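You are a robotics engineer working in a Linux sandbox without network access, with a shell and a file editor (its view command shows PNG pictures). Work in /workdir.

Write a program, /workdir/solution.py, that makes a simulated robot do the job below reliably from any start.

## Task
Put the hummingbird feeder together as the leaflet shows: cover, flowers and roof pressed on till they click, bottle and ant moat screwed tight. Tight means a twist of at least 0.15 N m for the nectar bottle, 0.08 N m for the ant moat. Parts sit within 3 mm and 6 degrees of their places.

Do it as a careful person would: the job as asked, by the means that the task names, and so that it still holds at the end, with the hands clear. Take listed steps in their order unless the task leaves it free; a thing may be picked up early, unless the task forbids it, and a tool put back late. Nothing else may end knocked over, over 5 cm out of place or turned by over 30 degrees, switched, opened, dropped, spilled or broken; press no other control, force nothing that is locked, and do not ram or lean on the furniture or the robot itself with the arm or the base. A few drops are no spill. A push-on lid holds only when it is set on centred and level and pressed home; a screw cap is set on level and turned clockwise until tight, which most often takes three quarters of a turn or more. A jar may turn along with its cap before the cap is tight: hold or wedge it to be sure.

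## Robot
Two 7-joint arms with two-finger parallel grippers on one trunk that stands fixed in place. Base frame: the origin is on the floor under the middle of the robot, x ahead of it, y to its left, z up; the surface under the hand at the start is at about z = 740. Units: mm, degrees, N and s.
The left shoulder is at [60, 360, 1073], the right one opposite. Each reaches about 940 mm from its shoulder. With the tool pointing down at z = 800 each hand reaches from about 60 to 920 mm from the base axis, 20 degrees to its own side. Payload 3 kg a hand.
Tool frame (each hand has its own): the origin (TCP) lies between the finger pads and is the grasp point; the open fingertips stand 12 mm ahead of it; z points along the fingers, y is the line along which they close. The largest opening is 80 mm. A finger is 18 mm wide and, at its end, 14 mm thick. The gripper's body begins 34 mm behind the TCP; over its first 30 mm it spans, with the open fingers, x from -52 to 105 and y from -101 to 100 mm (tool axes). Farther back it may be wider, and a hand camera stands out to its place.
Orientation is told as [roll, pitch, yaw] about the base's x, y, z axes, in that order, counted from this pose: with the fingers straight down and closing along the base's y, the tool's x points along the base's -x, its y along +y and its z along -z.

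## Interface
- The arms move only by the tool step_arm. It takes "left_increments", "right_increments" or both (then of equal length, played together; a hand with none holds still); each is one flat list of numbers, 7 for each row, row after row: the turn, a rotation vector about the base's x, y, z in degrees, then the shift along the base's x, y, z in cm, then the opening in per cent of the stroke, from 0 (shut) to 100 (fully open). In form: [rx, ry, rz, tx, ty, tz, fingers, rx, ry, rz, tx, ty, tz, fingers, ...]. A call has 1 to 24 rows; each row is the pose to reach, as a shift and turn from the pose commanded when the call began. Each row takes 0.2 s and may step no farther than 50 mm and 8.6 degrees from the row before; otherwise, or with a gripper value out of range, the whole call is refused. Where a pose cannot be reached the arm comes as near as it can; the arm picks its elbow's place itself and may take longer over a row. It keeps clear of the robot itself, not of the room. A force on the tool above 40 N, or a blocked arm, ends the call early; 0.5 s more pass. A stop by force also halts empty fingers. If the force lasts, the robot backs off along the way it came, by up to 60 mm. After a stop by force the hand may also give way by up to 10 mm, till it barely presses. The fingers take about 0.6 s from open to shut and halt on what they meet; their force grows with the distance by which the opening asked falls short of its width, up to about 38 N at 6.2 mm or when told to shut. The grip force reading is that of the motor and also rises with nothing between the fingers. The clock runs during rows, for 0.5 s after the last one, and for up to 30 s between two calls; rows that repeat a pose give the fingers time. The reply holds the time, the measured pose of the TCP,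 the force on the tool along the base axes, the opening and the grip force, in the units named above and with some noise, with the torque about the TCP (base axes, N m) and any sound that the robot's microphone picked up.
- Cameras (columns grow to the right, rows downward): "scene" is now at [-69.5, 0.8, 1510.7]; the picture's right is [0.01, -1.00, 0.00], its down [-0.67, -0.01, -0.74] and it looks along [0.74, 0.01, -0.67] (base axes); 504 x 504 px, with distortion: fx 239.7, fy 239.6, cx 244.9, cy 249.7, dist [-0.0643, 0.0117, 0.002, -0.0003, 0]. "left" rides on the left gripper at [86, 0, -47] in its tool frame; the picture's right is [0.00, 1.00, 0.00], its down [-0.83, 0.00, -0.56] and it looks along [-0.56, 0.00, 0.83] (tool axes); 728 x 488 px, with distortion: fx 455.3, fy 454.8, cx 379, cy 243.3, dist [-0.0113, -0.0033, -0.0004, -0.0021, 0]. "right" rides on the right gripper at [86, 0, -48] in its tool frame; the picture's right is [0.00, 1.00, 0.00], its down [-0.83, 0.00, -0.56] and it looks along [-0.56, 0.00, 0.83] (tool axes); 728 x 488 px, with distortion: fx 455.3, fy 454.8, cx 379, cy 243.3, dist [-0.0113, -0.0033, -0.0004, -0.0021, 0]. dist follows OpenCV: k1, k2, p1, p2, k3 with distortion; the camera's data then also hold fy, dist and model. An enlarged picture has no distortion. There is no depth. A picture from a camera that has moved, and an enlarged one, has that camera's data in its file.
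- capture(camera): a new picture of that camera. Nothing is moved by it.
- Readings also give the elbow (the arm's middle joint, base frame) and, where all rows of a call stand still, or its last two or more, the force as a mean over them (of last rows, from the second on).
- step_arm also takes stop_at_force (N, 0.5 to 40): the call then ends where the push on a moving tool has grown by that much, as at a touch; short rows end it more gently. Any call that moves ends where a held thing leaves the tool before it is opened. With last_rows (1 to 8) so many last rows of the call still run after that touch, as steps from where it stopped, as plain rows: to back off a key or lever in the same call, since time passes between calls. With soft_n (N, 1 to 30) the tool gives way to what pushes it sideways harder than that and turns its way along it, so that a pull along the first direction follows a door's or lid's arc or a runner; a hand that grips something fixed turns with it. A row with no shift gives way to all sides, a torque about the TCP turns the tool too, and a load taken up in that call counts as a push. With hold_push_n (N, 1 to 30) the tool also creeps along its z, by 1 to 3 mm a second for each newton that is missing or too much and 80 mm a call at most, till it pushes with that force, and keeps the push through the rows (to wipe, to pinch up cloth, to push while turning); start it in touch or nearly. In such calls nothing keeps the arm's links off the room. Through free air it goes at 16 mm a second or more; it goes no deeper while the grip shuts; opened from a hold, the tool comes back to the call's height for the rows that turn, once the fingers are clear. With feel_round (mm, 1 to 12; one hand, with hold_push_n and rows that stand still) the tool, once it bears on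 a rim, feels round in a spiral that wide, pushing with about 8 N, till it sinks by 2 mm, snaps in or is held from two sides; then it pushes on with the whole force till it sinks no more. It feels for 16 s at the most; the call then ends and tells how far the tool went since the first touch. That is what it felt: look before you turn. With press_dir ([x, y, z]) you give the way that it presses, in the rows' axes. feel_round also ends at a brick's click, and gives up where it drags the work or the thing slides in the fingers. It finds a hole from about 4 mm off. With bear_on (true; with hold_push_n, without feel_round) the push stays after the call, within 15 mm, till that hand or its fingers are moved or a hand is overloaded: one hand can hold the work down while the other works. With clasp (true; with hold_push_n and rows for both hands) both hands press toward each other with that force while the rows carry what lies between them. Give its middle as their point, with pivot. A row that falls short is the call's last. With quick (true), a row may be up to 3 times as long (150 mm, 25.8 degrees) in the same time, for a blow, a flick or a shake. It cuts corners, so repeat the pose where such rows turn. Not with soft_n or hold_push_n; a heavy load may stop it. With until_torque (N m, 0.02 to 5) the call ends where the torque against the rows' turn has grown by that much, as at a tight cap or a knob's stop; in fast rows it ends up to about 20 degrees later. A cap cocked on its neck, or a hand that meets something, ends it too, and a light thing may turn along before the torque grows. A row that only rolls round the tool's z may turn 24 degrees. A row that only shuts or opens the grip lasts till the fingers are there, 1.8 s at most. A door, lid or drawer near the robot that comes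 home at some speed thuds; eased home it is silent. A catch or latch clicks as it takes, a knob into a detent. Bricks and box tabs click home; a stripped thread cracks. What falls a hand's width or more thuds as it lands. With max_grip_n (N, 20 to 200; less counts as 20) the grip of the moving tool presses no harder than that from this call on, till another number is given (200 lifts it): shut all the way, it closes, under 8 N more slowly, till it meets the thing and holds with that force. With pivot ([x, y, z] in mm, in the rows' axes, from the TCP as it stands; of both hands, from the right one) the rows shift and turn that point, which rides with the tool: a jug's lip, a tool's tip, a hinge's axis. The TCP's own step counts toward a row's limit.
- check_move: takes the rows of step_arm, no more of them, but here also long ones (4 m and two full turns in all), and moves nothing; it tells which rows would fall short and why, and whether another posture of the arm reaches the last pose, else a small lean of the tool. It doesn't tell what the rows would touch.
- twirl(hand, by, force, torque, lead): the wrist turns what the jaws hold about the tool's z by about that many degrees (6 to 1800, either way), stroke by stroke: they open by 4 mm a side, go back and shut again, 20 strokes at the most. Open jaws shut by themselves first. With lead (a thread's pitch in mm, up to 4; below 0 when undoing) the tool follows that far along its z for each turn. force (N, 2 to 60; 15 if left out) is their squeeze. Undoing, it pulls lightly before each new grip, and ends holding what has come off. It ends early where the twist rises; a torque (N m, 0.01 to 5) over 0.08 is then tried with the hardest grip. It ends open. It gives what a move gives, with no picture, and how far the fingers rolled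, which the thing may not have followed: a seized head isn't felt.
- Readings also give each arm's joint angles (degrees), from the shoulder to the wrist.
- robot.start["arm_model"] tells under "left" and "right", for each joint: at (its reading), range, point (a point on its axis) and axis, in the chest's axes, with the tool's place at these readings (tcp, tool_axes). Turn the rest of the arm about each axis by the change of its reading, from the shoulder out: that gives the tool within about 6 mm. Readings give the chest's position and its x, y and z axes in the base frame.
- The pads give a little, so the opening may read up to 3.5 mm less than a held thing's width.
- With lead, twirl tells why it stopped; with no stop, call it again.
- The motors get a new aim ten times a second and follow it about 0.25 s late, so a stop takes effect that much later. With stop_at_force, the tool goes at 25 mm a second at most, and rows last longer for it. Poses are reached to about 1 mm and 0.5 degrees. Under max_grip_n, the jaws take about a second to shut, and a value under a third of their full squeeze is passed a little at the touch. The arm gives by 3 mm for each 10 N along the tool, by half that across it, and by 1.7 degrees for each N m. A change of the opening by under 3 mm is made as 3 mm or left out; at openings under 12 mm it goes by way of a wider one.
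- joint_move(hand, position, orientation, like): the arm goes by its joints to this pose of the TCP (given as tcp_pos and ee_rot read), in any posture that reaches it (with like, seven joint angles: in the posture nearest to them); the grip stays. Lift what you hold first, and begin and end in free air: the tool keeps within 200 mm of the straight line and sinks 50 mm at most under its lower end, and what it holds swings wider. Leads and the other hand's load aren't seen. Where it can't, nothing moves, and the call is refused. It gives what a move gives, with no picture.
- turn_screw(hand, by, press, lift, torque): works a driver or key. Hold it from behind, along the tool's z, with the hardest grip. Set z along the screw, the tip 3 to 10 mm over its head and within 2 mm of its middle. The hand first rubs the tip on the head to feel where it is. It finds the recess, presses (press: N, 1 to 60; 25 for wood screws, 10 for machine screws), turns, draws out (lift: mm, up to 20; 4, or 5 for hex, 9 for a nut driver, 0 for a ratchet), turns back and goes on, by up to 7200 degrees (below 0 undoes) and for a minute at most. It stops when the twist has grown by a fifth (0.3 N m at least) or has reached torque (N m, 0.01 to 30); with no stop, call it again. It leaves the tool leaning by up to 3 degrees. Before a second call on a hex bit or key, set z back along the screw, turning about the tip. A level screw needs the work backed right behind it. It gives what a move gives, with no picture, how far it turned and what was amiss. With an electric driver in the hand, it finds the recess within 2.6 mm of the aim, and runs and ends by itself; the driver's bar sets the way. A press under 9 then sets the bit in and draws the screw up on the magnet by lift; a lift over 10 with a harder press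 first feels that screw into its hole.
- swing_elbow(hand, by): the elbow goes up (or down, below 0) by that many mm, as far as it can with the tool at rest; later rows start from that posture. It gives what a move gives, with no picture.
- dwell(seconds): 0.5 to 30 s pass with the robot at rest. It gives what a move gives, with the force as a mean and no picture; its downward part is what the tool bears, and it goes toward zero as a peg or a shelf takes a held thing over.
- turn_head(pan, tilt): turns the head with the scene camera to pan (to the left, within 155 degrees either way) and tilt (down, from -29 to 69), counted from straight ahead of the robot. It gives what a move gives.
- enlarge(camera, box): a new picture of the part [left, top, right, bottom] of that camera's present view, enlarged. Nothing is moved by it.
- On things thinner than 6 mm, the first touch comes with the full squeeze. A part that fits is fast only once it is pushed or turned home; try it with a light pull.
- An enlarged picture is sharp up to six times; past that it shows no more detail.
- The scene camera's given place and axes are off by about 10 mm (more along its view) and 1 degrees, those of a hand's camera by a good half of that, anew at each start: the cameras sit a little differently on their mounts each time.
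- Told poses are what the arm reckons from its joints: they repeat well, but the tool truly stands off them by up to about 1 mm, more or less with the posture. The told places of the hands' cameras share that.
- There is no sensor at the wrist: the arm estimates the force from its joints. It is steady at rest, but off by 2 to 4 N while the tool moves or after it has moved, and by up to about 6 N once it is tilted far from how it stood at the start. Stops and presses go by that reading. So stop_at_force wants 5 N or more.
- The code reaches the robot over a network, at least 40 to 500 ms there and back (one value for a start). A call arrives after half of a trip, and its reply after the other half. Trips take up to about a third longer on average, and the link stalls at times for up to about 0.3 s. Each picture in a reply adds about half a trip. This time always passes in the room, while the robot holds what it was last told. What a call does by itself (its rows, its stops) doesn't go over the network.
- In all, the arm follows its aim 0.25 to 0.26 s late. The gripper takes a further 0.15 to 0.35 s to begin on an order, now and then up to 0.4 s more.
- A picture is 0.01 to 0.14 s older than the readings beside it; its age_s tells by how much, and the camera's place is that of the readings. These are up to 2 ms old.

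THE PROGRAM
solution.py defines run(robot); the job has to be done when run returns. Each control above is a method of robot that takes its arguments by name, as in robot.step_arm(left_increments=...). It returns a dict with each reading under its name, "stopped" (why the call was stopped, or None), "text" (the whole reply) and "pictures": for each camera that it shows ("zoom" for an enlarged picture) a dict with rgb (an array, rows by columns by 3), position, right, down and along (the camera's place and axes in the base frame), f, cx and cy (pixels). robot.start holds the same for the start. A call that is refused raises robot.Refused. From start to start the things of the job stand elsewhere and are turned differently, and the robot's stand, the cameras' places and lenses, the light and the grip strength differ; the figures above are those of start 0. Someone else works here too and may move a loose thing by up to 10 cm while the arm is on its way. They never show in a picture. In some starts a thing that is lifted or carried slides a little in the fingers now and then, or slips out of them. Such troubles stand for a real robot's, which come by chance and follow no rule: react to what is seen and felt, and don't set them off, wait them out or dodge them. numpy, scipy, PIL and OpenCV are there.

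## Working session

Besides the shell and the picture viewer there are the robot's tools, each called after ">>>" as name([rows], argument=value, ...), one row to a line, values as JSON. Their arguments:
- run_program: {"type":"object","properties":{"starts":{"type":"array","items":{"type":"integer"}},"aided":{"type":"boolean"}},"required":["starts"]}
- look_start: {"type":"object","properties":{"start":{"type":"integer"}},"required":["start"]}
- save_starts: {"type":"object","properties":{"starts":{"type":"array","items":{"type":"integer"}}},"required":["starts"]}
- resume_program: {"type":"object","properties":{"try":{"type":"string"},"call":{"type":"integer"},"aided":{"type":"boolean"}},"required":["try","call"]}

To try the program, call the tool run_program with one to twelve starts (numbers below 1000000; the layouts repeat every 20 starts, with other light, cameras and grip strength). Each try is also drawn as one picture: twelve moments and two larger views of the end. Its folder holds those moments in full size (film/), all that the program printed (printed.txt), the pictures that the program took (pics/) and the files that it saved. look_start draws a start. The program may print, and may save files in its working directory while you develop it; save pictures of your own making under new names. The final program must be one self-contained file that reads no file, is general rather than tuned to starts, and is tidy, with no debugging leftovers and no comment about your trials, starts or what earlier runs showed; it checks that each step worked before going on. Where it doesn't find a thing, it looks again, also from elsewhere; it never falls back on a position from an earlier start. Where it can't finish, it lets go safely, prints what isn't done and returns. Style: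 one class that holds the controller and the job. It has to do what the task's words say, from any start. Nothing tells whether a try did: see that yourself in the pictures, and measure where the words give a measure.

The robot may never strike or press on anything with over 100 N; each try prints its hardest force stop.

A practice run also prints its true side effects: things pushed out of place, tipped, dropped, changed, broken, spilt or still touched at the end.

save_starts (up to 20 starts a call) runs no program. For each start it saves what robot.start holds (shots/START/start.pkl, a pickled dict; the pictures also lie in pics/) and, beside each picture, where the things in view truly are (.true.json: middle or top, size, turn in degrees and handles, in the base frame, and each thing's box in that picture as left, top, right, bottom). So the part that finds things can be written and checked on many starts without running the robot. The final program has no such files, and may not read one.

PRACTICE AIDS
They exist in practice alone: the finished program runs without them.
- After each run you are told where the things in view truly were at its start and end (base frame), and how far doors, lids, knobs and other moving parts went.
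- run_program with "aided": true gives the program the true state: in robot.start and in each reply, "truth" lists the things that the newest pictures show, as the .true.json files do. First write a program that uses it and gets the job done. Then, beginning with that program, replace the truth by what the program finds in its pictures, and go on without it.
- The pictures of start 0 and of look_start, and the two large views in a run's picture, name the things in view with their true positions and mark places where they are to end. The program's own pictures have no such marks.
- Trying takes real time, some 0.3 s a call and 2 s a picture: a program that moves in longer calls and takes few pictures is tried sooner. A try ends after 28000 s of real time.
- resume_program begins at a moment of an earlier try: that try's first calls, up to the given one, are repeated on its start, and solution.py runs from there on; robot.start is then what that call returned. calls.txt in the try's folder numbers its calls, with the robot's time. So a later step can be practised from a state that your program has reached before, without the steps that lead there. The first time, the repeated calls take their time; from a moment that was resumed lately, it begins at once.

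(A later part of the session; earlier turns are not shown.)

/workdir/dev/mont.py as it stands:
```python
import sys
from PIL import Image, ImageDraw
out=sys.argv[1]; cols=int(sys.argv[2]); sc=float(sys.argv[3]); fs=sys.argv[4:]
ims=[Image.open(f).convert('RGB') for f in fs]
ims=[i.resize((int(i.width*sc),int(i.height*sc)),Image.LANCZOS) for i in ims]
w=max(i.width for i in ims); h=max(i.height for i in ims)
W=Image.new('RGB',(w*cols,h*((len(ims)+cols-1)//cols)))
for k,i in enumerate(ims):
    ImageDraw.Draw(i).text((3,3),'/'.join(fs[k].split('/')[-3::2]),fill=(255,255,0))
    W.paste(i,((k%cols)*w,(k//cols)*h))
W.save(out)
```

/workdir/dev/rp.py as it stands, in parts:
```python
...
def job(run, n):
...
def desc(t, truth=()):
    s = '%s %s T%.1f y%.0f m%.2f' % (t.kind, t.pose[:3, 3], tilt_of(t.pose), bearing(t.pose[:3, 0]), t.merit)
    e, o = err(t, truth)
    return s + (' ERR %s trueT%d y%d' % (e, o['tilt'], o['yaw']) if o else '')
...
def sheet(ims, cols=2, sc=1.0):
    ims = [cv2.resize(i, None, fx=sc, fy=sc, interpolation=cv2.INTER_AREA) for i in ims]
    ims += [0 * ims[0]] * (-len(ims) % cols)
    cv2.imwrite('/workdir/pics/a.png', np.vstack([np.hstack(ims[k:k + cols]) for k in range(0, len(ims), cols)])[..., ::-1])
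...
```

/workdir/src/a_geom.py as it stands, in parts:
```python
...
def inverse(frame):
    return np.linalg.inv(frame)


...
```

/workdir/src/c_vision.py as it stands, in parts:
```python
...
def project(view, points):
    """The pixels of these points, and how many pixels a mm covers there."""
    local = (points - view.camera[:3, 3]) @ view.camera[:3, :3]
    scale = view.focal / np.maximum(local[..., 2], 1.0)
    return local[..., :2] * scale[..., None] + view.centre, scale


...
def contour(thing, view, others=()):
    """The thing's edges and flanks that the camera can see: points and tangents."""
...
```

```bash
cd /workdir; ls runs | tail -20; grep -v "observe\|^.*ARM.*\[\]$" runs/023_start11/log.txt | cut -c1-230 | sed -n 60,200p
```

```text
018_start2
019_start24
019_start27
019_start28
019_start32
019_start35
019_start39
020_start0
020_start17
021_start0
021_start10
021_start17
021_start4
022_start0
022_start10
022_start4
023_start0
023_start10
023_start11
023_start4
 182.5 c68    plan left cover [770.7  42.3 744.9] T0.0 y30 m0.87 ERR [0.7 0.3 0.9] trueT0 y-96 cost9.6 open56 slant0 pitch0 gz29.5 tw-9
 185.7 c70    LOOK 23 left [770.5  42.3 808.6] tw-9 sl0 j7 -59.5 cpu108
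 185.7 c70    plan left cover [770.7  42.5 744.6] T0.0 y30 m0.81 ERR [0.7 0.5 0.6] trueT0 y-96 cost9.6 open56 slant0 pitch0 gz29.5 tw-9
 194.0 c74     ARM left {} [770.7, 42.3, 805.0] [0.1, -0.1, -77.8] F [-0.4, -0.2, -1.2] M [0.05, -0.03, 0.0] w 27.8 ['stopped in row 5 (left hand): the held thing left the tool; the commanded pose is now the measured one']
 194.0 c74     RAISE move RuntimeError('the arm was stopped on its way')
 194.0 c74    FORGET cover [770.7  42.5 744.6] T0.0 y30 m0.81 ERR [0.7 0.5 0.6] trueT0 y-96
 198.9 c78     LOOK 24 left [758.9  99.2 979.9] tw-12 sl0 j7 -62.4 cpu109
 198.9 c78     new cover [771.5  42.3 745. ] T0.2 y33 m0.86 ERR [0.5 0.4 1. ] trueT0 y-92
 198.9 c78    plan left cover [771.5  42.3 745. ] T0.2 y33 m0.86 ERR [0.5 0.4 1. ] trueT0 y-92 cost10.0 open56 slant0 pitch0 gz29.5 tw12
 203.4 c80    LOOK 25 left [771.4  42.9 884.6] tw12 sl0 j7 -38.9 cpu112
 203.4 c80    plan left cover [771.1  42.2 744.9] T0.0 y33 m0.88 ERR [0.1 0.2 0.9] trueT0 y-92 cost9.6 open56 slant0 pitch0 gz29.5 tw12
 206.9 c82    LOOK 26 left [771.3  42.3 809.8] tw12 sl0 j7 -38.9 cpu114
 206.9 c82    plan left cover [771.1  42.3 744.8] T0.0 y-39 m0.80 ERR [0.1 0.3 0.8] trueT0 y-92 cost9.6 open56 slant0 pitch0 gz29.5 tw12
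 219.3 c88    LOOK 27 left [451.2  61.5 848.6] tw-1 sl0 j7 -52.0 cpu115
 219.3 c88    held cover [451.4  61.6 818.8] T0.1 y-66 m0.82 ERR [ 0.4  0.7 -0.2] trueT0 y-120 change [-0.   0.4 -0.4] [ 0.2 -0.1  0. ]
 219.3 c88    feeder True basin [450.9  60.9 740.6] T0.0 y0 m0.66 ERR [ 0.9 -0.1  0.6] trueT0 y-50 merit 0.83
 224.4 c90   delivered cover [451.9  60.5 769.6] T0.1 y-66 m0.82 ERR [  0.8  -0.5 -49.4] trueT0 y-120 over seat [ 0.9 -0.4  1. ]
 227.4 c91    ARM left {'hold_push_n': 29} [451.9, 59.5, 798.2] [0.0, -0.2, -83.4] F [-6.0, 5.1, 27.5] M [0.1, 0.08, 0.09] w 38.8 ['heard: snap']
 232.9 c96    LOOK 28 left [452.   51.7 909.8] tw-1 sl0 j7 -48.5 cpu116
 232.9 c96    feeder True cover [451.   60.9 768.6] T0.1 y-66 m0.82 ERR [0.  0.9 0.6] trueT0 y-120 merit 0.86
 232.9 c96   inspect z0.9 cover [451.   60.9 769.5] T0.2 y6 m0.86 ERR [0.  0.9 1.5] trueT0 y-120
 232.9 c96  ===== plug_in flower
 232.9 c96    plan left flower [638.4 -86.  742.2] T0.0 y6 m0.73 ERR [ 1.4 -9.  -4.8] trueT0 y-27 cost7.7 open40 slant0 pitch0 gz19.4 tw-1
 238.2 c98    LOOK 29 left [638.2 -86.1 871.4] tw-1 sl0 j7 -51.5 cpu119
 238.2 c98    plan left flower [637.6 -76.9 745.7] T0.0 y9 m0.86 ERR [ 0.6  0.1 -1.3] trueT0 y-27 cost9.6 open40 slant0 pitch0 gz19.4 tw1
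 245.2 c100    LOOK 30 left [637.6 -77.1 800. ] tw1 sl0 j7 -50.2 cpu124
 245.2 c100    plan left flower [637.6 -77.  746.2] T0.0 y9 m0.83 ERR [ 0.6  0.  -0.8] trueT0 y-27 cost9.6 open40 slant0 pitch0 gz19.4 tw1
 256.8 c106    LOOK 31 left [490.4  65.2 849.4] tw55 sl0 j7 -1.1 cpu125
 256.8 c106    held flower [492.7  64.  829. ] T0.9 y64 m0.79 ERR [ 2.8 -1.  -2. ] trueT0 y30 change [-0.2 -2.7 -1.3] [ 0.7  0.8 -2. ]
 256.8 c106    feeder True cover [450.1  60.5 768.6] T0.0 y6 m0.82 ERR [-0.9  0.5  0.6] trueT0 y-120 merit 0.84
 262.9 c108    ARM left {'stop_at_force': 7} [486.4, 65.3, 803.6] [0.5, -0.8, -22.4] F [-0.5, 0.0, -1.4] M [-0.06, 0.16, 0.02] w 28.4 ['stopped in row 7 (left hand): touch']
 264.4 c109    ARM left {'stop_at_force': 7} [486.9, 65.0, 803.6] [0.5, -0.8, -22.4] F [-0.5, 1.4, -1.2] M [-0.28, 0.14, -0.01] w 28.4 ['stopped in row 5 (left hand): touch']
 264.4 c109    RAISE deliver RuntimeError('the flower stops 6.6 mm over its place')
 269.9 c112    LOOK 32 left [491.8  67.2 851. ] tw-57 sl1 j7 -106.3 cpu127
 269.9 c112    held flower [490.3  64.9 829.9] T1.6 y-54 m0.76 ERR [-2.  -2.2 -3.1] trueT1 y-81 change [ 0.5  0.2 -0.7] [ 1.4 -0.3 -5.8]
 269.9 c112    feeder True cover [453.3  60.2 768.6] T0.0 y5 m0.82 ERR [1.3 0.2 0.6] trueT0 y-121 merit 0.86
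 276.1 c114    ARM left {'stop_at_force': 7} [494.8, 66.4, 803.6] [0.5, -2.0, -136.9] F [-2.2, 0.6, -1.4] M [0.02, -0.18, 0.09] w 28.4 ['stopped in row 9 (left hand): touch']
 277.5 c115    ARM left {'stop_at_force': 7} [494.9, 66.2, 803.6] [0.5, -2.0, -136.9] F [-3.6, 0.4, -1.2] M [0.05, -0.26, 0.08] w 28.4 ['stopped in row 4 (left hand): touch']
 277.5 c115    RAISE deliver RuntimeError('the flower stops 6.0 mm over its place')
 280.0 c118    LOOK 33 left [494.4  65.9 851.6] tw-59 sl2 j7 -108.5 cpu129
 280.0 c118    held flower [492.7  63.7 830.2] T0.9 y-53 m0.77 ERR [-2.4 -2.3 -2.8] trueT2 y-82 change [ 0.2  0.5 -0.4] [ 1.  -0.8  1.7]
 280.0 c118    feeder True cover [453.7  60.  768.6] T0.0 y5 m0.82 ERR [1.7 1.  0.6] trueT0 y-121 merit 0.85
 285.9 c120    ARM left {'stop_at_force': 7} [495.1, 65.1, 803.8] [-0.5, -2.9, -138.7] F [-1.3, 0.3, 0.4] M [-0.03, -0.13, -0.02] w 28.4 ['stopped in row 7 (left hand): touch']
 287.3 c121    ARM left {'stop_at_force': 7} [495.2, 64.6, 803.8] [-0.7, -3.3, -139.2] F [-1.5, -0.2, -0.3] M [-0.06, -0.15, 0.0] w 28.4 ['stopped in row 5 (left hand): touch']
 287.3 c121    RAISE deliver RuntimeError('the flower stops 5.9 mm over its place')
 289.9 c124    LOOK 34 left [494.5  65.9 851.7] tw-61 sl3 j7 -109.8 cpu131
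 289.9 c124    held flower [493.3  64.3 831.6] T1.1 y-47 m0.82 ERR [-0.7 -1.9 -2.4] trueT3 y-84 change [0.1 0.9 1.3] [0.3 0.6 7.7]
 289.9 c124    feeder True cover [453.9  59.3 768.6] T0.0 y5 m0.82 ERR [1.9 0.3 0.6] trueT0 y-121 merit 0.84
 295.8 c126    ARM left {'stop_at_force': 7} [495.2, 65.0, 803.9] [0.2, -3.2, -140.6] F [0.7, -1.2, -1.6] M [0.1, 0.14, 0.11] w 28.4 ['stopped in row 7 (left hand): touch']
 297.2 c127    ARM left {'stop_at_force': 7} [495.3, 64.7, 803.8] [0.2, -3.2, -140.6] F [0.6, 0.2, 0.2] M [-0.02, 0.12, 0.13] w 28.4 ['stopped in row 4 (left hand): touch']
 297.2 c127    RAISE deliver RuntimeError('the flower stops 7.2 mm over its place')
 299.8 c130    LOOK 35 left [494.1  64.9 850.6] tw-63 sl3 j7 -112.2 cpu133
 299.8 c130    held flower [493.3  63.5 830.6] T0.8 y-51 m0.80 ERR [-0.6 -1.6 -2.4] trueT3 y-86 change [0.  0.7 0.1] [ 0.1  0.5 -1.6]
 299.8 c130    feeder True cover [454.3  59.  768.6] T0.0 y5 m0.82 ERR [1.3 1.  0.6] trueT0 y-121 merit 0.84
 305.7 c132    ARM left {'stop_at_force': 7} [494.4, 64.8, 803.3] [0.6, -3.3, -139.8] F [-0.8, 0.9, 1.2] M [-0.08, -0.04, 0.02] w 28.4 ['stopped in row 7 (left hand): touch']
 307.3 c133    ARM left {'stop_at_force': 7} [493.7, 64.2, 802.3] [0.6, -3.3, -139.8] F [0.0, -1.0, -0.8] M [0.04, 0.02, 0.01] w 28.4 ['stopped in row 5 (left hand): touch']
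 307.3 c133    RAISE deliver RuntimeError('the flower stops 5.8 mm over its place')
 309.8 c136    LOOK 36 left [494.2  64.2 850.4] tw-61 sl4 j7 -110.8 cpu135
 309.8 c136    held flower [493.4  62.7 830.6] T0.5 y-46 m0.80 ERR [-0.5 -1.4 -1.4] trueT3 y-85 change [-0.1 -0.1  0.1] [-0.2  0.   3. ]
 309.8 c136    feeder True cover [454.3  59.4 768.6] T0.0 y5 m0.82 ERR [1.3 0.4 0.6] trueT0 y-121 merit 0.85
 316.3 c138   delivered flower [493.1  62.  776.3] T0.3 y-49 m0.80 ERR [ -0.9  -2.  -55.7] trueT3 y-85 over seat [-0.5 -0.8 -0.3]
 320.5 c142    LOOK 37 left [486.5  57.5 905.8] tw-63 sl0 j7 -108.2 cpu137
 320.5 c142    feeder True cover [455.1  60.3 768.6] T0.0 y6 m0.82 ERR [1.1 0.3 0.6] trueT0 y-120 merit 0.83
 320.5 c142   inspect z1.8 flower [494.6  64.4 778.4] T0.4 y19 m0.87 ERR [1.6 0.3 0.4] trueT0 y-89
 326.3 c144   ARM left {'stop_at_force': 7} [495.3, 64.2, 814.1] [-0.2, -0.1, -142.6] F [0.3, 0.5, 1.1] M [0.0, 0.09, 0.05] w 0.0 ['stopped in row 9 (left hand): touch']
 329.2 c145    ARM left {'hold_push_n': 27} [497.1, 62.6, 812.5] [0.4, 0.1, -142.6] F [-3.9, 4.9, 27.9] M [-0.08, 0.03, 0.04] w 0.0 ['heard: snap']
 333.5 c149    LOOK 38 left [487.8  57.9 905.3] tw-62 sl0 j7 -107.3 cpu138
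 333.5 c149    feeder True cover [455.5  59.3 768.6] T0.0 y6 m0.82 ERR [1.5 0.3 0.6] trueT0 y-120 merit 0.82
 333.5 c149   inspect z0.6 flower [495.3  63.5 777.2] T0.7 y18 m0.87 ERR [1.3 0.3 1.2] trueT0 y-89
 333.5 c149  ===== plug_in flower
 333.5 c149    plan left flower [648.6  88.2 745.5] T0.0 y11 m0.79 ERR [ 0.6 -2.8 -1.5] trueT0 y-96 cost7.3 open40 slant0 pitch0 gz19.4 tw-45
 337.7 c151    LOOK 39 left [649.2  87.8 874.9] tw-45 sl0 j7 -93.3 cpu140
 337.7 c151    plan left flower [648.2  91.2 747. ] T0.0 y12 m0.87 ERR [0.2 0.2 0. ] trueT0 y-96 cost8.9 open40 slant0 pitch0 gz19.4 tw-44
 341.8 c153    LOOK 40 left [648.3  91.4 801.5] tw-44 sl0 j7 -92.7 cpu143
 341.8 c153    plan left flower [648.3  91.2 746.9] T0.0 y13 m0.83 ERR [ 0.3  0.2 -0.1] trueT0 y-96 cost8.9 open40 slant0 pitch0 gz19.4 tw-44
 351.8 c159    LOOK 41 left [464.   98.2 848.7] tw-0 sl0 j7 -49.5 cpu144
 351.8 c159    held flower [464.8  93.8 827.4] T0.8 y50 m0.75 ERR [ 0.8 -3.4 -3.6] trueT0 y-61 change [-2.8 -3.8 -2.6] [ 0.4 -0.4  2.2]
 351.8 c159    feeder True cover [454.5  59.7 768.6] T0.0 y6 m0.82 ERR [0.5 0.7 0.6] trueT0 y-120 merit 0.85
 357.9 c161    ARM left {'stop_at_force': 7} [462.7, 102.7, 803.7] [-0.2, -0.5, -80.4] F [-2.4, 0.0, -0.9] M [0.01, -0.24, -0.09] w 28.4 ['stopped in row 7 (left hand): touch']
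 359.2 c162    ARM left {'stop_at_force': 7} [462.8, 102.7, 803.7] [-0.2, -0.5, -80.4] F [-1.3, 0.1, -0.2] M [0.01, -0.1, -0.09] w 28.4 ['stopped in row 4 (left hand): touch']
 359.2 c162    RAISE deliver RuntimeError('the flower stops 6.0 mm over its place')
 361.8 c165    LOOK 42 left [462.2 103.3 851.9] tw-3 sl1 j7 -53.4 cpu146
 361.8 c165    held flower [463.1  97.4 829.3] T0.9 y44 m0.77 ERR [ 1.2 -5.8 -4.7] trueT0 y-63 change [-0.7 -1.  -1.4] [ 0.7 -0.5 -3.6]
 361.8 c165    feeder True cover [454.6  59.7 768.6] T0.0 y6 m0.82 ERR [-0.4  0.7  0.6] trueT0 y-120 merit 0.85
 368.1 c167    ARM left {'stop_at_force': 7} [461.2, 104.4, 803.8] [0.3, -1.4, -76.9] F [-1.2, -0.9, -1.1] M [0.02, 0.03, 0.04] w 28.4 ['stopped in row 8 (left hand): touch']
 369.6 c168    ARM left {'stop_at_force': 7} [461.3, 104.5, 803.7] [0.0, -1.4, -76.9] F [-1.1, -0.5, 1.0] M [0.02, 0.09, 0.02] w 28.4 ['stopped in row 5 (left hand): touch']
 369.6 c168   delivered flower [462.8  98.3 781.2] T0.1 y48 m0.77 ERR [-31.2  35.3   5.2] trueT0 y-89 over seat [-0.3  0.   4.6]
 373.8 c172    LOOK 43 left [465.3  89.1 906.1] tw1 sl0 j7 -45.7 cpu149
 373.8 c172    feeder True cover [455.   59.4 768.6] T0.0 y6 m0.82 ERR [-0.   1.4  0.6] trueT0 y-120 merit 0.81
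 373.8 c172    RAISE inspect RuntimeError('the flower is not on its place')
 373.8 c172    FORGET flower [463.2  98.  781.2] T0.1 y48 m0.77 ERR [ 1.1 -6.  -3.8] trueT0 y-59
 379.7 c176     LOOK 44 left [453.4 146.4 979.6] tw-4 sl0 j7 -46.6 cpu150
 388.3 c178     LOOK 45 left [521.8  99.6 979.8] tw-94 sl0 j7 -140.0 cpu155
 399.1 c181     LOOK 46 left [408.3  77.4 980.4] tw95 sl0 j7 51.8 cpu160
 407.8 c183     LOOK 47 left [ 559.9  250.9 1130. ] tw-33 sl0 j7 -72.9 cpu165
 414.8 c186     LOOK 48 right [ 519.7 -259.2 1130.1] tw33 sl0 j7 -84.0 cpu165
 414.8 c186     new flower [456.1 153.1 749. ] T4.6 y-24 m0.69 ERR [ -5.8  48.2 -36. ] trueT0 y-59
 414.8 c186    plan right flower [ 627.2 -127.2  741.3] T0.0 y-40 m0.81 ERR [ 1.2  4.8 -5.7] trueT0 y-4 cost7.3 open40 slant0 pitch0 gz19.4 tw-17
 434.5 c188    LOOK 49 right [ 627.3 -126.9  870.7] tw-17 sl0 j7 -15.2 cpu182
 434.5 c188    plan right flower [ 626.5 -130.5  746.8] T0.0 y-39 m0.87 ERR [ 0.5  1.5 -0.2] trueT0 y-4 cost8.1 open40 slant0 pitch0 gz19.4 tw-16
 440.2 c190    LOOK 50 right [ 626.4 -130.4  801.1] tw-16 sl0 j7 -13.1 cpu186
 440.2 c190    plan right flower [ 626.4 -130.6  747.2] T0.0 y-39 m0.84 ERR [0.4 1.4 0.2] trueT0 y-4 cost8.1 open40 slant0 pitch0 gz19.4 tw-16
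 450.4 c196    LOOK 51 right [464.   97.5 850. ] tw-4 sl0 j7 -21.7 cpu188
 450.4 c196    held flower [464.3  98.2 830.1] T1.3 y-23 m0.77 ERR [0.5 1.4 0.1] trueT0 y16 change [ 0.4  0.1 -0.2] [ -1.1   0.4 -22.2]
 450.4 c196    feeder True cover [455.2  58.9 768.5] T0.0 y6 m0.82 ERR [0.2 0.9 0.5] trueT0 y-120 merit 0.78
 457.3 c198   delivered flower [463.4  96.8 777.3] T0.3 y-25 m0.77 ERR [ 1.4 -7.2 -7.7] trueT0 y-59 over seat [-0.4 -0.7  0.8]
 462.4 c202    LOOK 52 right [464.1 107.1 906.1] tw-7 sl0 j7 -22.5 cpu190
 462.4 c202    feeder True cover [454.4  56.3 768.5] T0.0 y6 m0.82 ERR [0.4 0.3 0.5] trueT0 y-120 merit 0.86
 462.4 c202   inspect z1.7 flower [463.1  95.8 778.3] T0.6 y-21 m0.83 ERR [0.2 0.9 0.3] trueT0 y16
 468.3 c204   ARM right {'stop_at_force': 7} [463.8, 95.9, 814.2] [-0.1, 0.3, 86.9] F [1.8, 0.6, 3.0] M [0.0, 0.03, -0.05] w 0.0 ['stopped in row 8 (right hand): touch']
 471.2 c205    ARM right {'hold_push_n': 27} [464.1, 97.3, 812.7] [-0.3, 0.1, 86.9] F [-1.8, -5.7, 26.7] M [-0.06, 0.32, -0.09] w 0.0 ['heard: snap']
 475.3 c209    LOOK 53 right [463.  105.6 905.3] tw-7 sl0 j7 -22.4 cpu192
 475.3 c209    feeder True cover [454.5  56.8 768.5] T0.0 y6 m0.82 ERR [0.5 0.8 0.5] trueT0 y-120 merit 0.89
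 475.3 c209   inspect z0.5 flower [463.1  96.  777. ] T0.6 y-21 m0.83 ERR [1.2 1.1 1. ] trueT0 y15
 475.3 c209  ===== plug_in flower
 475.3 c209    plan right flower [660.2 -10.8 743.1] T0.0 y16 m0.83 ERR [ 2.2  4.2 -0.9] trueT0 y-19 cost12.9 open35 slant0 pitch0 gz19.4 tw-41
 483.6 c211    LOOK 54 right [660.  -10.  871.7] tw-41 sl0 j7 5.7 cpu197
 483.6 c211    plan right flower [659.4 -13.6 743.8] T0.0 y17 m0.84 ERR [ 1.4  1.4 -0.2] trueT0 y-19 cost9.0 open40 slant0 pitch0 gz19.4 tw-76
 489.0 c213    LOOK 55 right [659.6 -13.  798.3] tw-76 sl0 j7 39.5 cpu201
 489.0 c213    plan right flower [659.2 -13.9 744.2] T0.0 y17 m0.81 ERR [1.2 1.1 0.2] trueT0 y-19 cost8.2 open40 slant0 pitch0 gz19.4 tw-76
 502.9 c220    LOOK 56 right [419.8  77.1 850.7] tw54 sl0 j7 -73.1 cpu203
 502.9 c220    held flower [414.8  81.4 831.3] T10.9 y175 m0.68 ERR [-4.3  3.1  0. ] trueT0 y131 change [ 6.4 -3.4  0.5] [-4.7 -9.7  6.7]
 502.9 c220    feeder True cover [454.7  57.4 768.5] T0.0 y6 m0.82 ERR [0.7 1.4 0.5] trueT0 y-120 merit 0.86
 507.1 c222    LOOK 57 right [423.3  75.6 851.1] tw62 sl11 j7 -73.7 cpu205
 507.1 c222    held flower [427.3  76.3 831.2] T12.9 y177 m0.83 ERR [-1.2  2.4 -1.2] trueT11 y142 change [-6.2  1.7  0.4] [ 5.6 11.9 -8.5]
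 507.1 c222    feeder True cover [454.6  57.5 768.5] T0.0 y6 m0.82 ERR [0.6 1.5 0.5] trueT0 y-120 merit 0.87
 511.3 c224    LOOK 58 right [420.3  75.2 851.1] tw57 sl2 j7 -77.5 cpu208
 511.3 c224    held flower [419.9  77.8 830.2] T0.4 y168 m0.84 ERR [-1.1  2.7 -0.8] trueT2 y133 change [ 0.6  0.1 -0.7] [-0.1  0.1  0.3]
 511.3 c224    feeder True cover [454.6  57.2 768.5] T0.0 y6 m0.82 ERR [0.6 1.2 0.5] trueT0 y-120 merit 0.86
 517.5 c226    ARM right {'stop_at_force': 7} [420.7, 75.0, 804.5] [0.0, -2.6, 151.1] F [0.8, -0.1, 3.7] M [0.05, 0.11, -0.12] w 28.4 ['stopped in row 7 (right hand): touch']
 519.0 c227    ARM right {'stop_at_force': 7} [420.6, 75.0, 804.4] [0.0, -2.6, 151.1] F [1.7, -0.5, 2.2] M [0.02, 0.2, -0.04] w 28.4 ['stopped in row 4 (right hand): touch']
 519.0 c227    RAISE deliver RuntimeError('the flower stops 7.0 mm over its place')
 521.6 c230    LOOK 59 right [421.3  74.9 851.2] tw57 sl2 j7 -77.3 cpu210
 521.6 c230    held flower [421.1  77.5 830.9] T0.2 y170 m0.81 ERR [-0.9  2.4 -0.1] trueT2 y133 change [-0.2 -0.1  0.6] [-0.  -0.2  2.3]
 521.6 c230    feeder True cover [454.8  57.2 768.4] T0.0 y6 m0.82 ERR [0.8 1.2 0.4] trueT0 y-120 merit 0.85
 528.3 c232    ARM right {'stop_at_force': 7} [421.4, 74.0, 805.4] [-0.3, -2.3, 154.9] F [0.3, 0.4, 1.0] M [-0.07, -0.1, -0.01] w 28.4 ['stopped in row 7 (right hand): touch']
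 529.6 c233    ARM right {'stop_at_force': 7} [421.3, 74.8, 805.6] [-0.3, -2.3, 154.9] F [0.8, 1.3, 2.4] M [-0.09, 0.01, 0.04] w 28.4 ['stopped in row 3 (right hand): touch']
 529.6 c233    RAISE deliver RuntimeError('the flower stops 8.8 mm over its place')
 532.2 c236    LOOK 60 right [420.9  74.4 850.3] tw61 sl2 j7 -81.0 cpu213
 532.2 c236    held flower [420.8  76.8 830.1] T0.3 y175 m0.82 ERR [-1.2  2.9  0.1] trueT2 y137 change [-0.2 -0.   0.2] [ 0.1 -0.1  0.6]
 532.2 c236    feeder True cover [454.6  57.7 768.4] T0.0 y5 m0.82 ERR [0.7 1.7 0.4] trueT0 y-120 merit 0.84
```

View /workdir/start0/pics/000_scene.png

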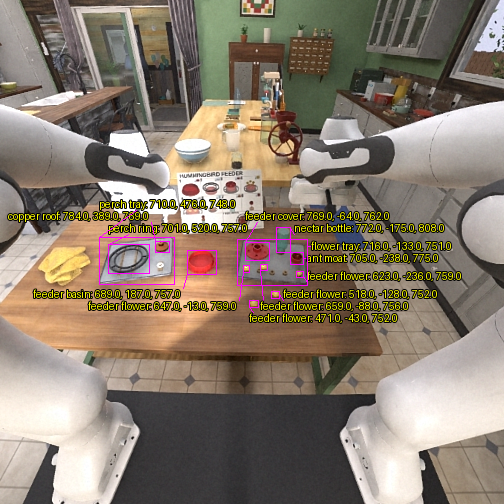

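```bash
cd /workdir; python3 dev/mont.py pics/a.png 2 1 runs/023_start11/v/031.jpg runs/023_start11/v/041.jpg runs/023_start11/v/051.jpg runs/023_start11/v/056.jpg
```

```text
(no output)
```

View /workdir/pics/a.png

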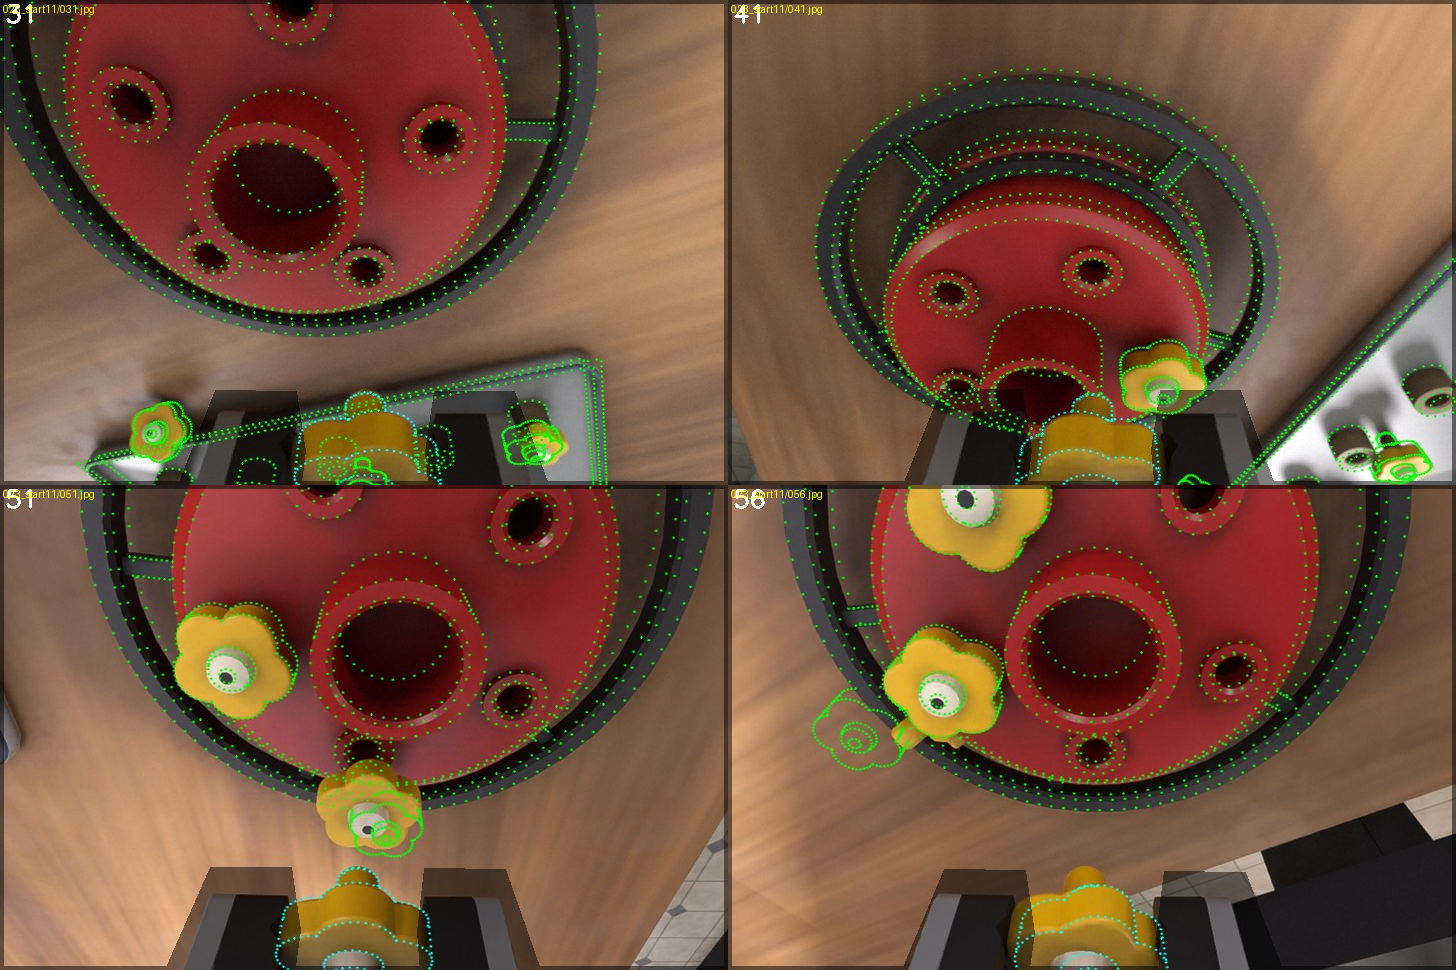

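```bash
cd /workdir; ls -la --time-style=full-iso runs/023_start0 runs/023_start11 | head -40; ls -la --time-style=full-iso runs/023_start0/v | sed -n '4p;20p;60p;100p;$p'; ls -la --time-style=full-iso runs/022_start0 | head; tail -3 runs/023_start*/log.txt | cut -c1-200; cat dev/t_held.py
```

```text
runs/023_start0:
total 1452
drwxr-xr-x  5 agent agent    4096 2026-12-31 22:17:24.300986281 +0000 .
drwxr-xr-x 41 agent agent    4096 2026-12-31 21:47:08.476909692 +0000 ..
-rw-r--r--  1 agent agent    7399 1970-01-01 00:00:00.000000000 +0000 calls.txt
drwxr-xr-x  2 agent agent    4096 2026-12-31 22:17:24.252986279 +0000 film
-rw-r--r--  1 agent agent 1324229 1970-01-01 00:00:00.000000000 +0000 film.png
-rw-r--r--  1 agent agent   37980 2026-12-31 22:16:47.572984732 +0000 log.txt
drwxr-xr-x  2 agent agent   12288 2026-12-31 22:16:26.827828319 +0000 pics
-rw-r--r--  1 agent agent     367 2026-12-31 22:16:58.513195782 +0000 printed.txt
-rw-r--r--  1 agent agent   72440 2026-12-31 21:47:08.485111945 +0000 solution.py
drwxr-xr-x  2 agent agent    4096 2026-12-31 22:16:47.648984735 +0000 v

runs/023_start11:
total 1468
drwxr-xr-x  5 agent agent    4096 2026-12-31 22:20:58.856995330 +0000 .
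drwxr-xr-x 41 agent agent    4096 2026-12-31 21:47:08.476909692 +0000 ..
-rw-r--r--  1 agent agent    8237 1970-01-01 00:00:00.000000000 +0000 calls.txt
drwxr-xr-x  2 agent agent    4096 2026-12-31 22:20:58.816995329 +0000 film
-rw-r--r--  1 agent agent 1327186 1970-01-01 00:00:00.000000000 +0000 film.png
-rw-r--r--  1 agent agent   47830 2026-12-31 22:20:28.944994069 +0000 log.txt
drwxr-xr-x  2 agent agent   12288 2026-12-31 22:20:27.634580197 +0000 pics
-rw-r--r--  1 agent agent    1202 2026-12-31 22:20:34.446483469 +0000 printed.txt
-rw-r--r--  1 agent agent   72440 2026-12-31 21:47:04.788433871 +0000 solution.py
drwxr-xr-x  2 agent agent    4096 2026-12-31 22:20:29.012994072 +0000 v
-rw-r--r-- 1 agent agent  70627 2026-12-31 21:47:14.530180409 +0000 001.jpg
-rw-r--r-- 1 agent agent  60088 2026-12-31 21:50:44.159401807 +0000 009.jpg
-rw-r--r-- 1 agent agent  67511 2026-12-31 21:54:51.262338919 +0000 029.jpg
-rw-r--r-- 1 agent agent  73782 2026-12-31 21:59:23.088538794 +0000 049.jpg
-rw-r--r-- 1 agent agent   4661 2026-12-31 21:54:07.615431320 +0000 state_c84.pkl
total 1420
drwxr-xr-x  5 agent agent    4096 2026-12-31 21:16:53.120833124 +0000 .
drwxr-xr-x 41 agent agent    4096 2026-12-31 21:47:08.476909692 +0000 ..
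-rw-r--r--  1 agent agent    1310 1970-01-01 00:00:00.000000000 +0000 calls.txt
drwxr-xr-x  2 agent agent    4096 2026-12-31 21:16:53.108833123 +0000 film
-rw-r--r--  1 agent agent 1341402 1970-01-01 00:00:00.000000000 +0000 film.png
-rw-r--r--  1 agent agent    8184 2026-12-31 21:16:40.532832593 +0000 log.txt
drwxr-xr-x  2 agent agent    4096 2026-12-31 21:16:34.224118580 +0000 pics
-rw-r--r--  1 agent agent     497 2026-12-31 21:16:43.290162755 +0000 printed.txt
-rw-r--r--  1 agent agent   70488 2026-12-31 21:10:40.238965130 +0000 solution.py
exec(open('/workdir/dev/rp.py').read())
for run in sys.argv[1:]:
    for n in looks(run,' held ')+looks(run,'is not to be seen in'):
        j,v=job(run,n)
        if j.grip is None: continue
        g=j.grip; t0=time.time()
        try: j.locate_held(v)
        except RuntimeError as e: print(e)
        e,o=err(j.work,v.truth)
        print(run,n,j.work.kind,'m%.2f'%j.work.merit,'ERR',e,'T%.1f/%d'%(tilt_of(j.work.pose),o['tilt'] if o else -1),'chg',(g@inverse(j.grip))[:3,3],turn_between(np.eye(4),g@inverse(j.grip)),'%.1fs'%(time.time()-t0))tail: option used in invalid context -- 3
```

```bash
cd /workdir; cat > /tmp/z.py <<'E'
exec(open('dev/rp.py').read())
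ims=[]
for run,n in [('023_11',31),('023_11',41),('023_11',51),('023_11',56),('023_11',58),('023_11',36)]:
    j,v=job(run,n)
    im=cv2.resize(v.rgb[350:,250:480],None,fx=3,fy=3,interpolation=cv2.INTER_CUBIC)
    for x,y in project(v,contour(j.work,v)[0])[0]:
        cv2.circle(im,(int((x-250+.5)*3),int((y-350+.5)*3)),1,(0,255,255),-1)
    print(desc(j.work,v.truth), (inverse(v.tool)@j.work.pose)[:3,3], j.mounts[j.hand][:3,3])
    ims.append(im)
sheet(ims,2)
E
python3 /tmp/z.py
```

```text
flower [490.3  65.3 830.2] T0.1 y66 m0.83 ERR [ 0.3  0.3 -0.8] trueT0 y30 [ 0.2  0.  19.2] [ 1.1 -3.5  3.8]
flower [463.9  98.4 830.1] T0.4 y48 m0.83 ERR [-0.1  1.4 -0.9] trueT0 y-61 [ 0.1 -0.  18.6] [ 1.1 -3.5  3.8]
flower [463.9  98.  830.3] T0.2 y-1 m0.84 ERR [-0.   1.   0.3] trueT0 y16 [-0.5 -0.  19.7] [ 2.4 -1.5  3.8]
flower [420.3  76.7 830.8] T0.3 y167 m0.81 ERR [-0.6 -0.3 -0.2] trueT0 y131 [ 0.7  0.  19.9] [ 2.4 -1.5  3.8]
flower [420.6  77.8 830.9] T0.2 y168 m0.83 ERR [-0.5  2.8 -0.1] trueT2 y133 [-0.2 -2.3 20.2] [ 2.4 -1.5  3.8]
flower [493.5  62.6 830.4] T0.4 y-49 m0.80 ERR [-0.4 -1.4 -1.6] trueT3 y-85 [-0.3  0.7 20. ] [ 1.1 -3.5  3.8]
```

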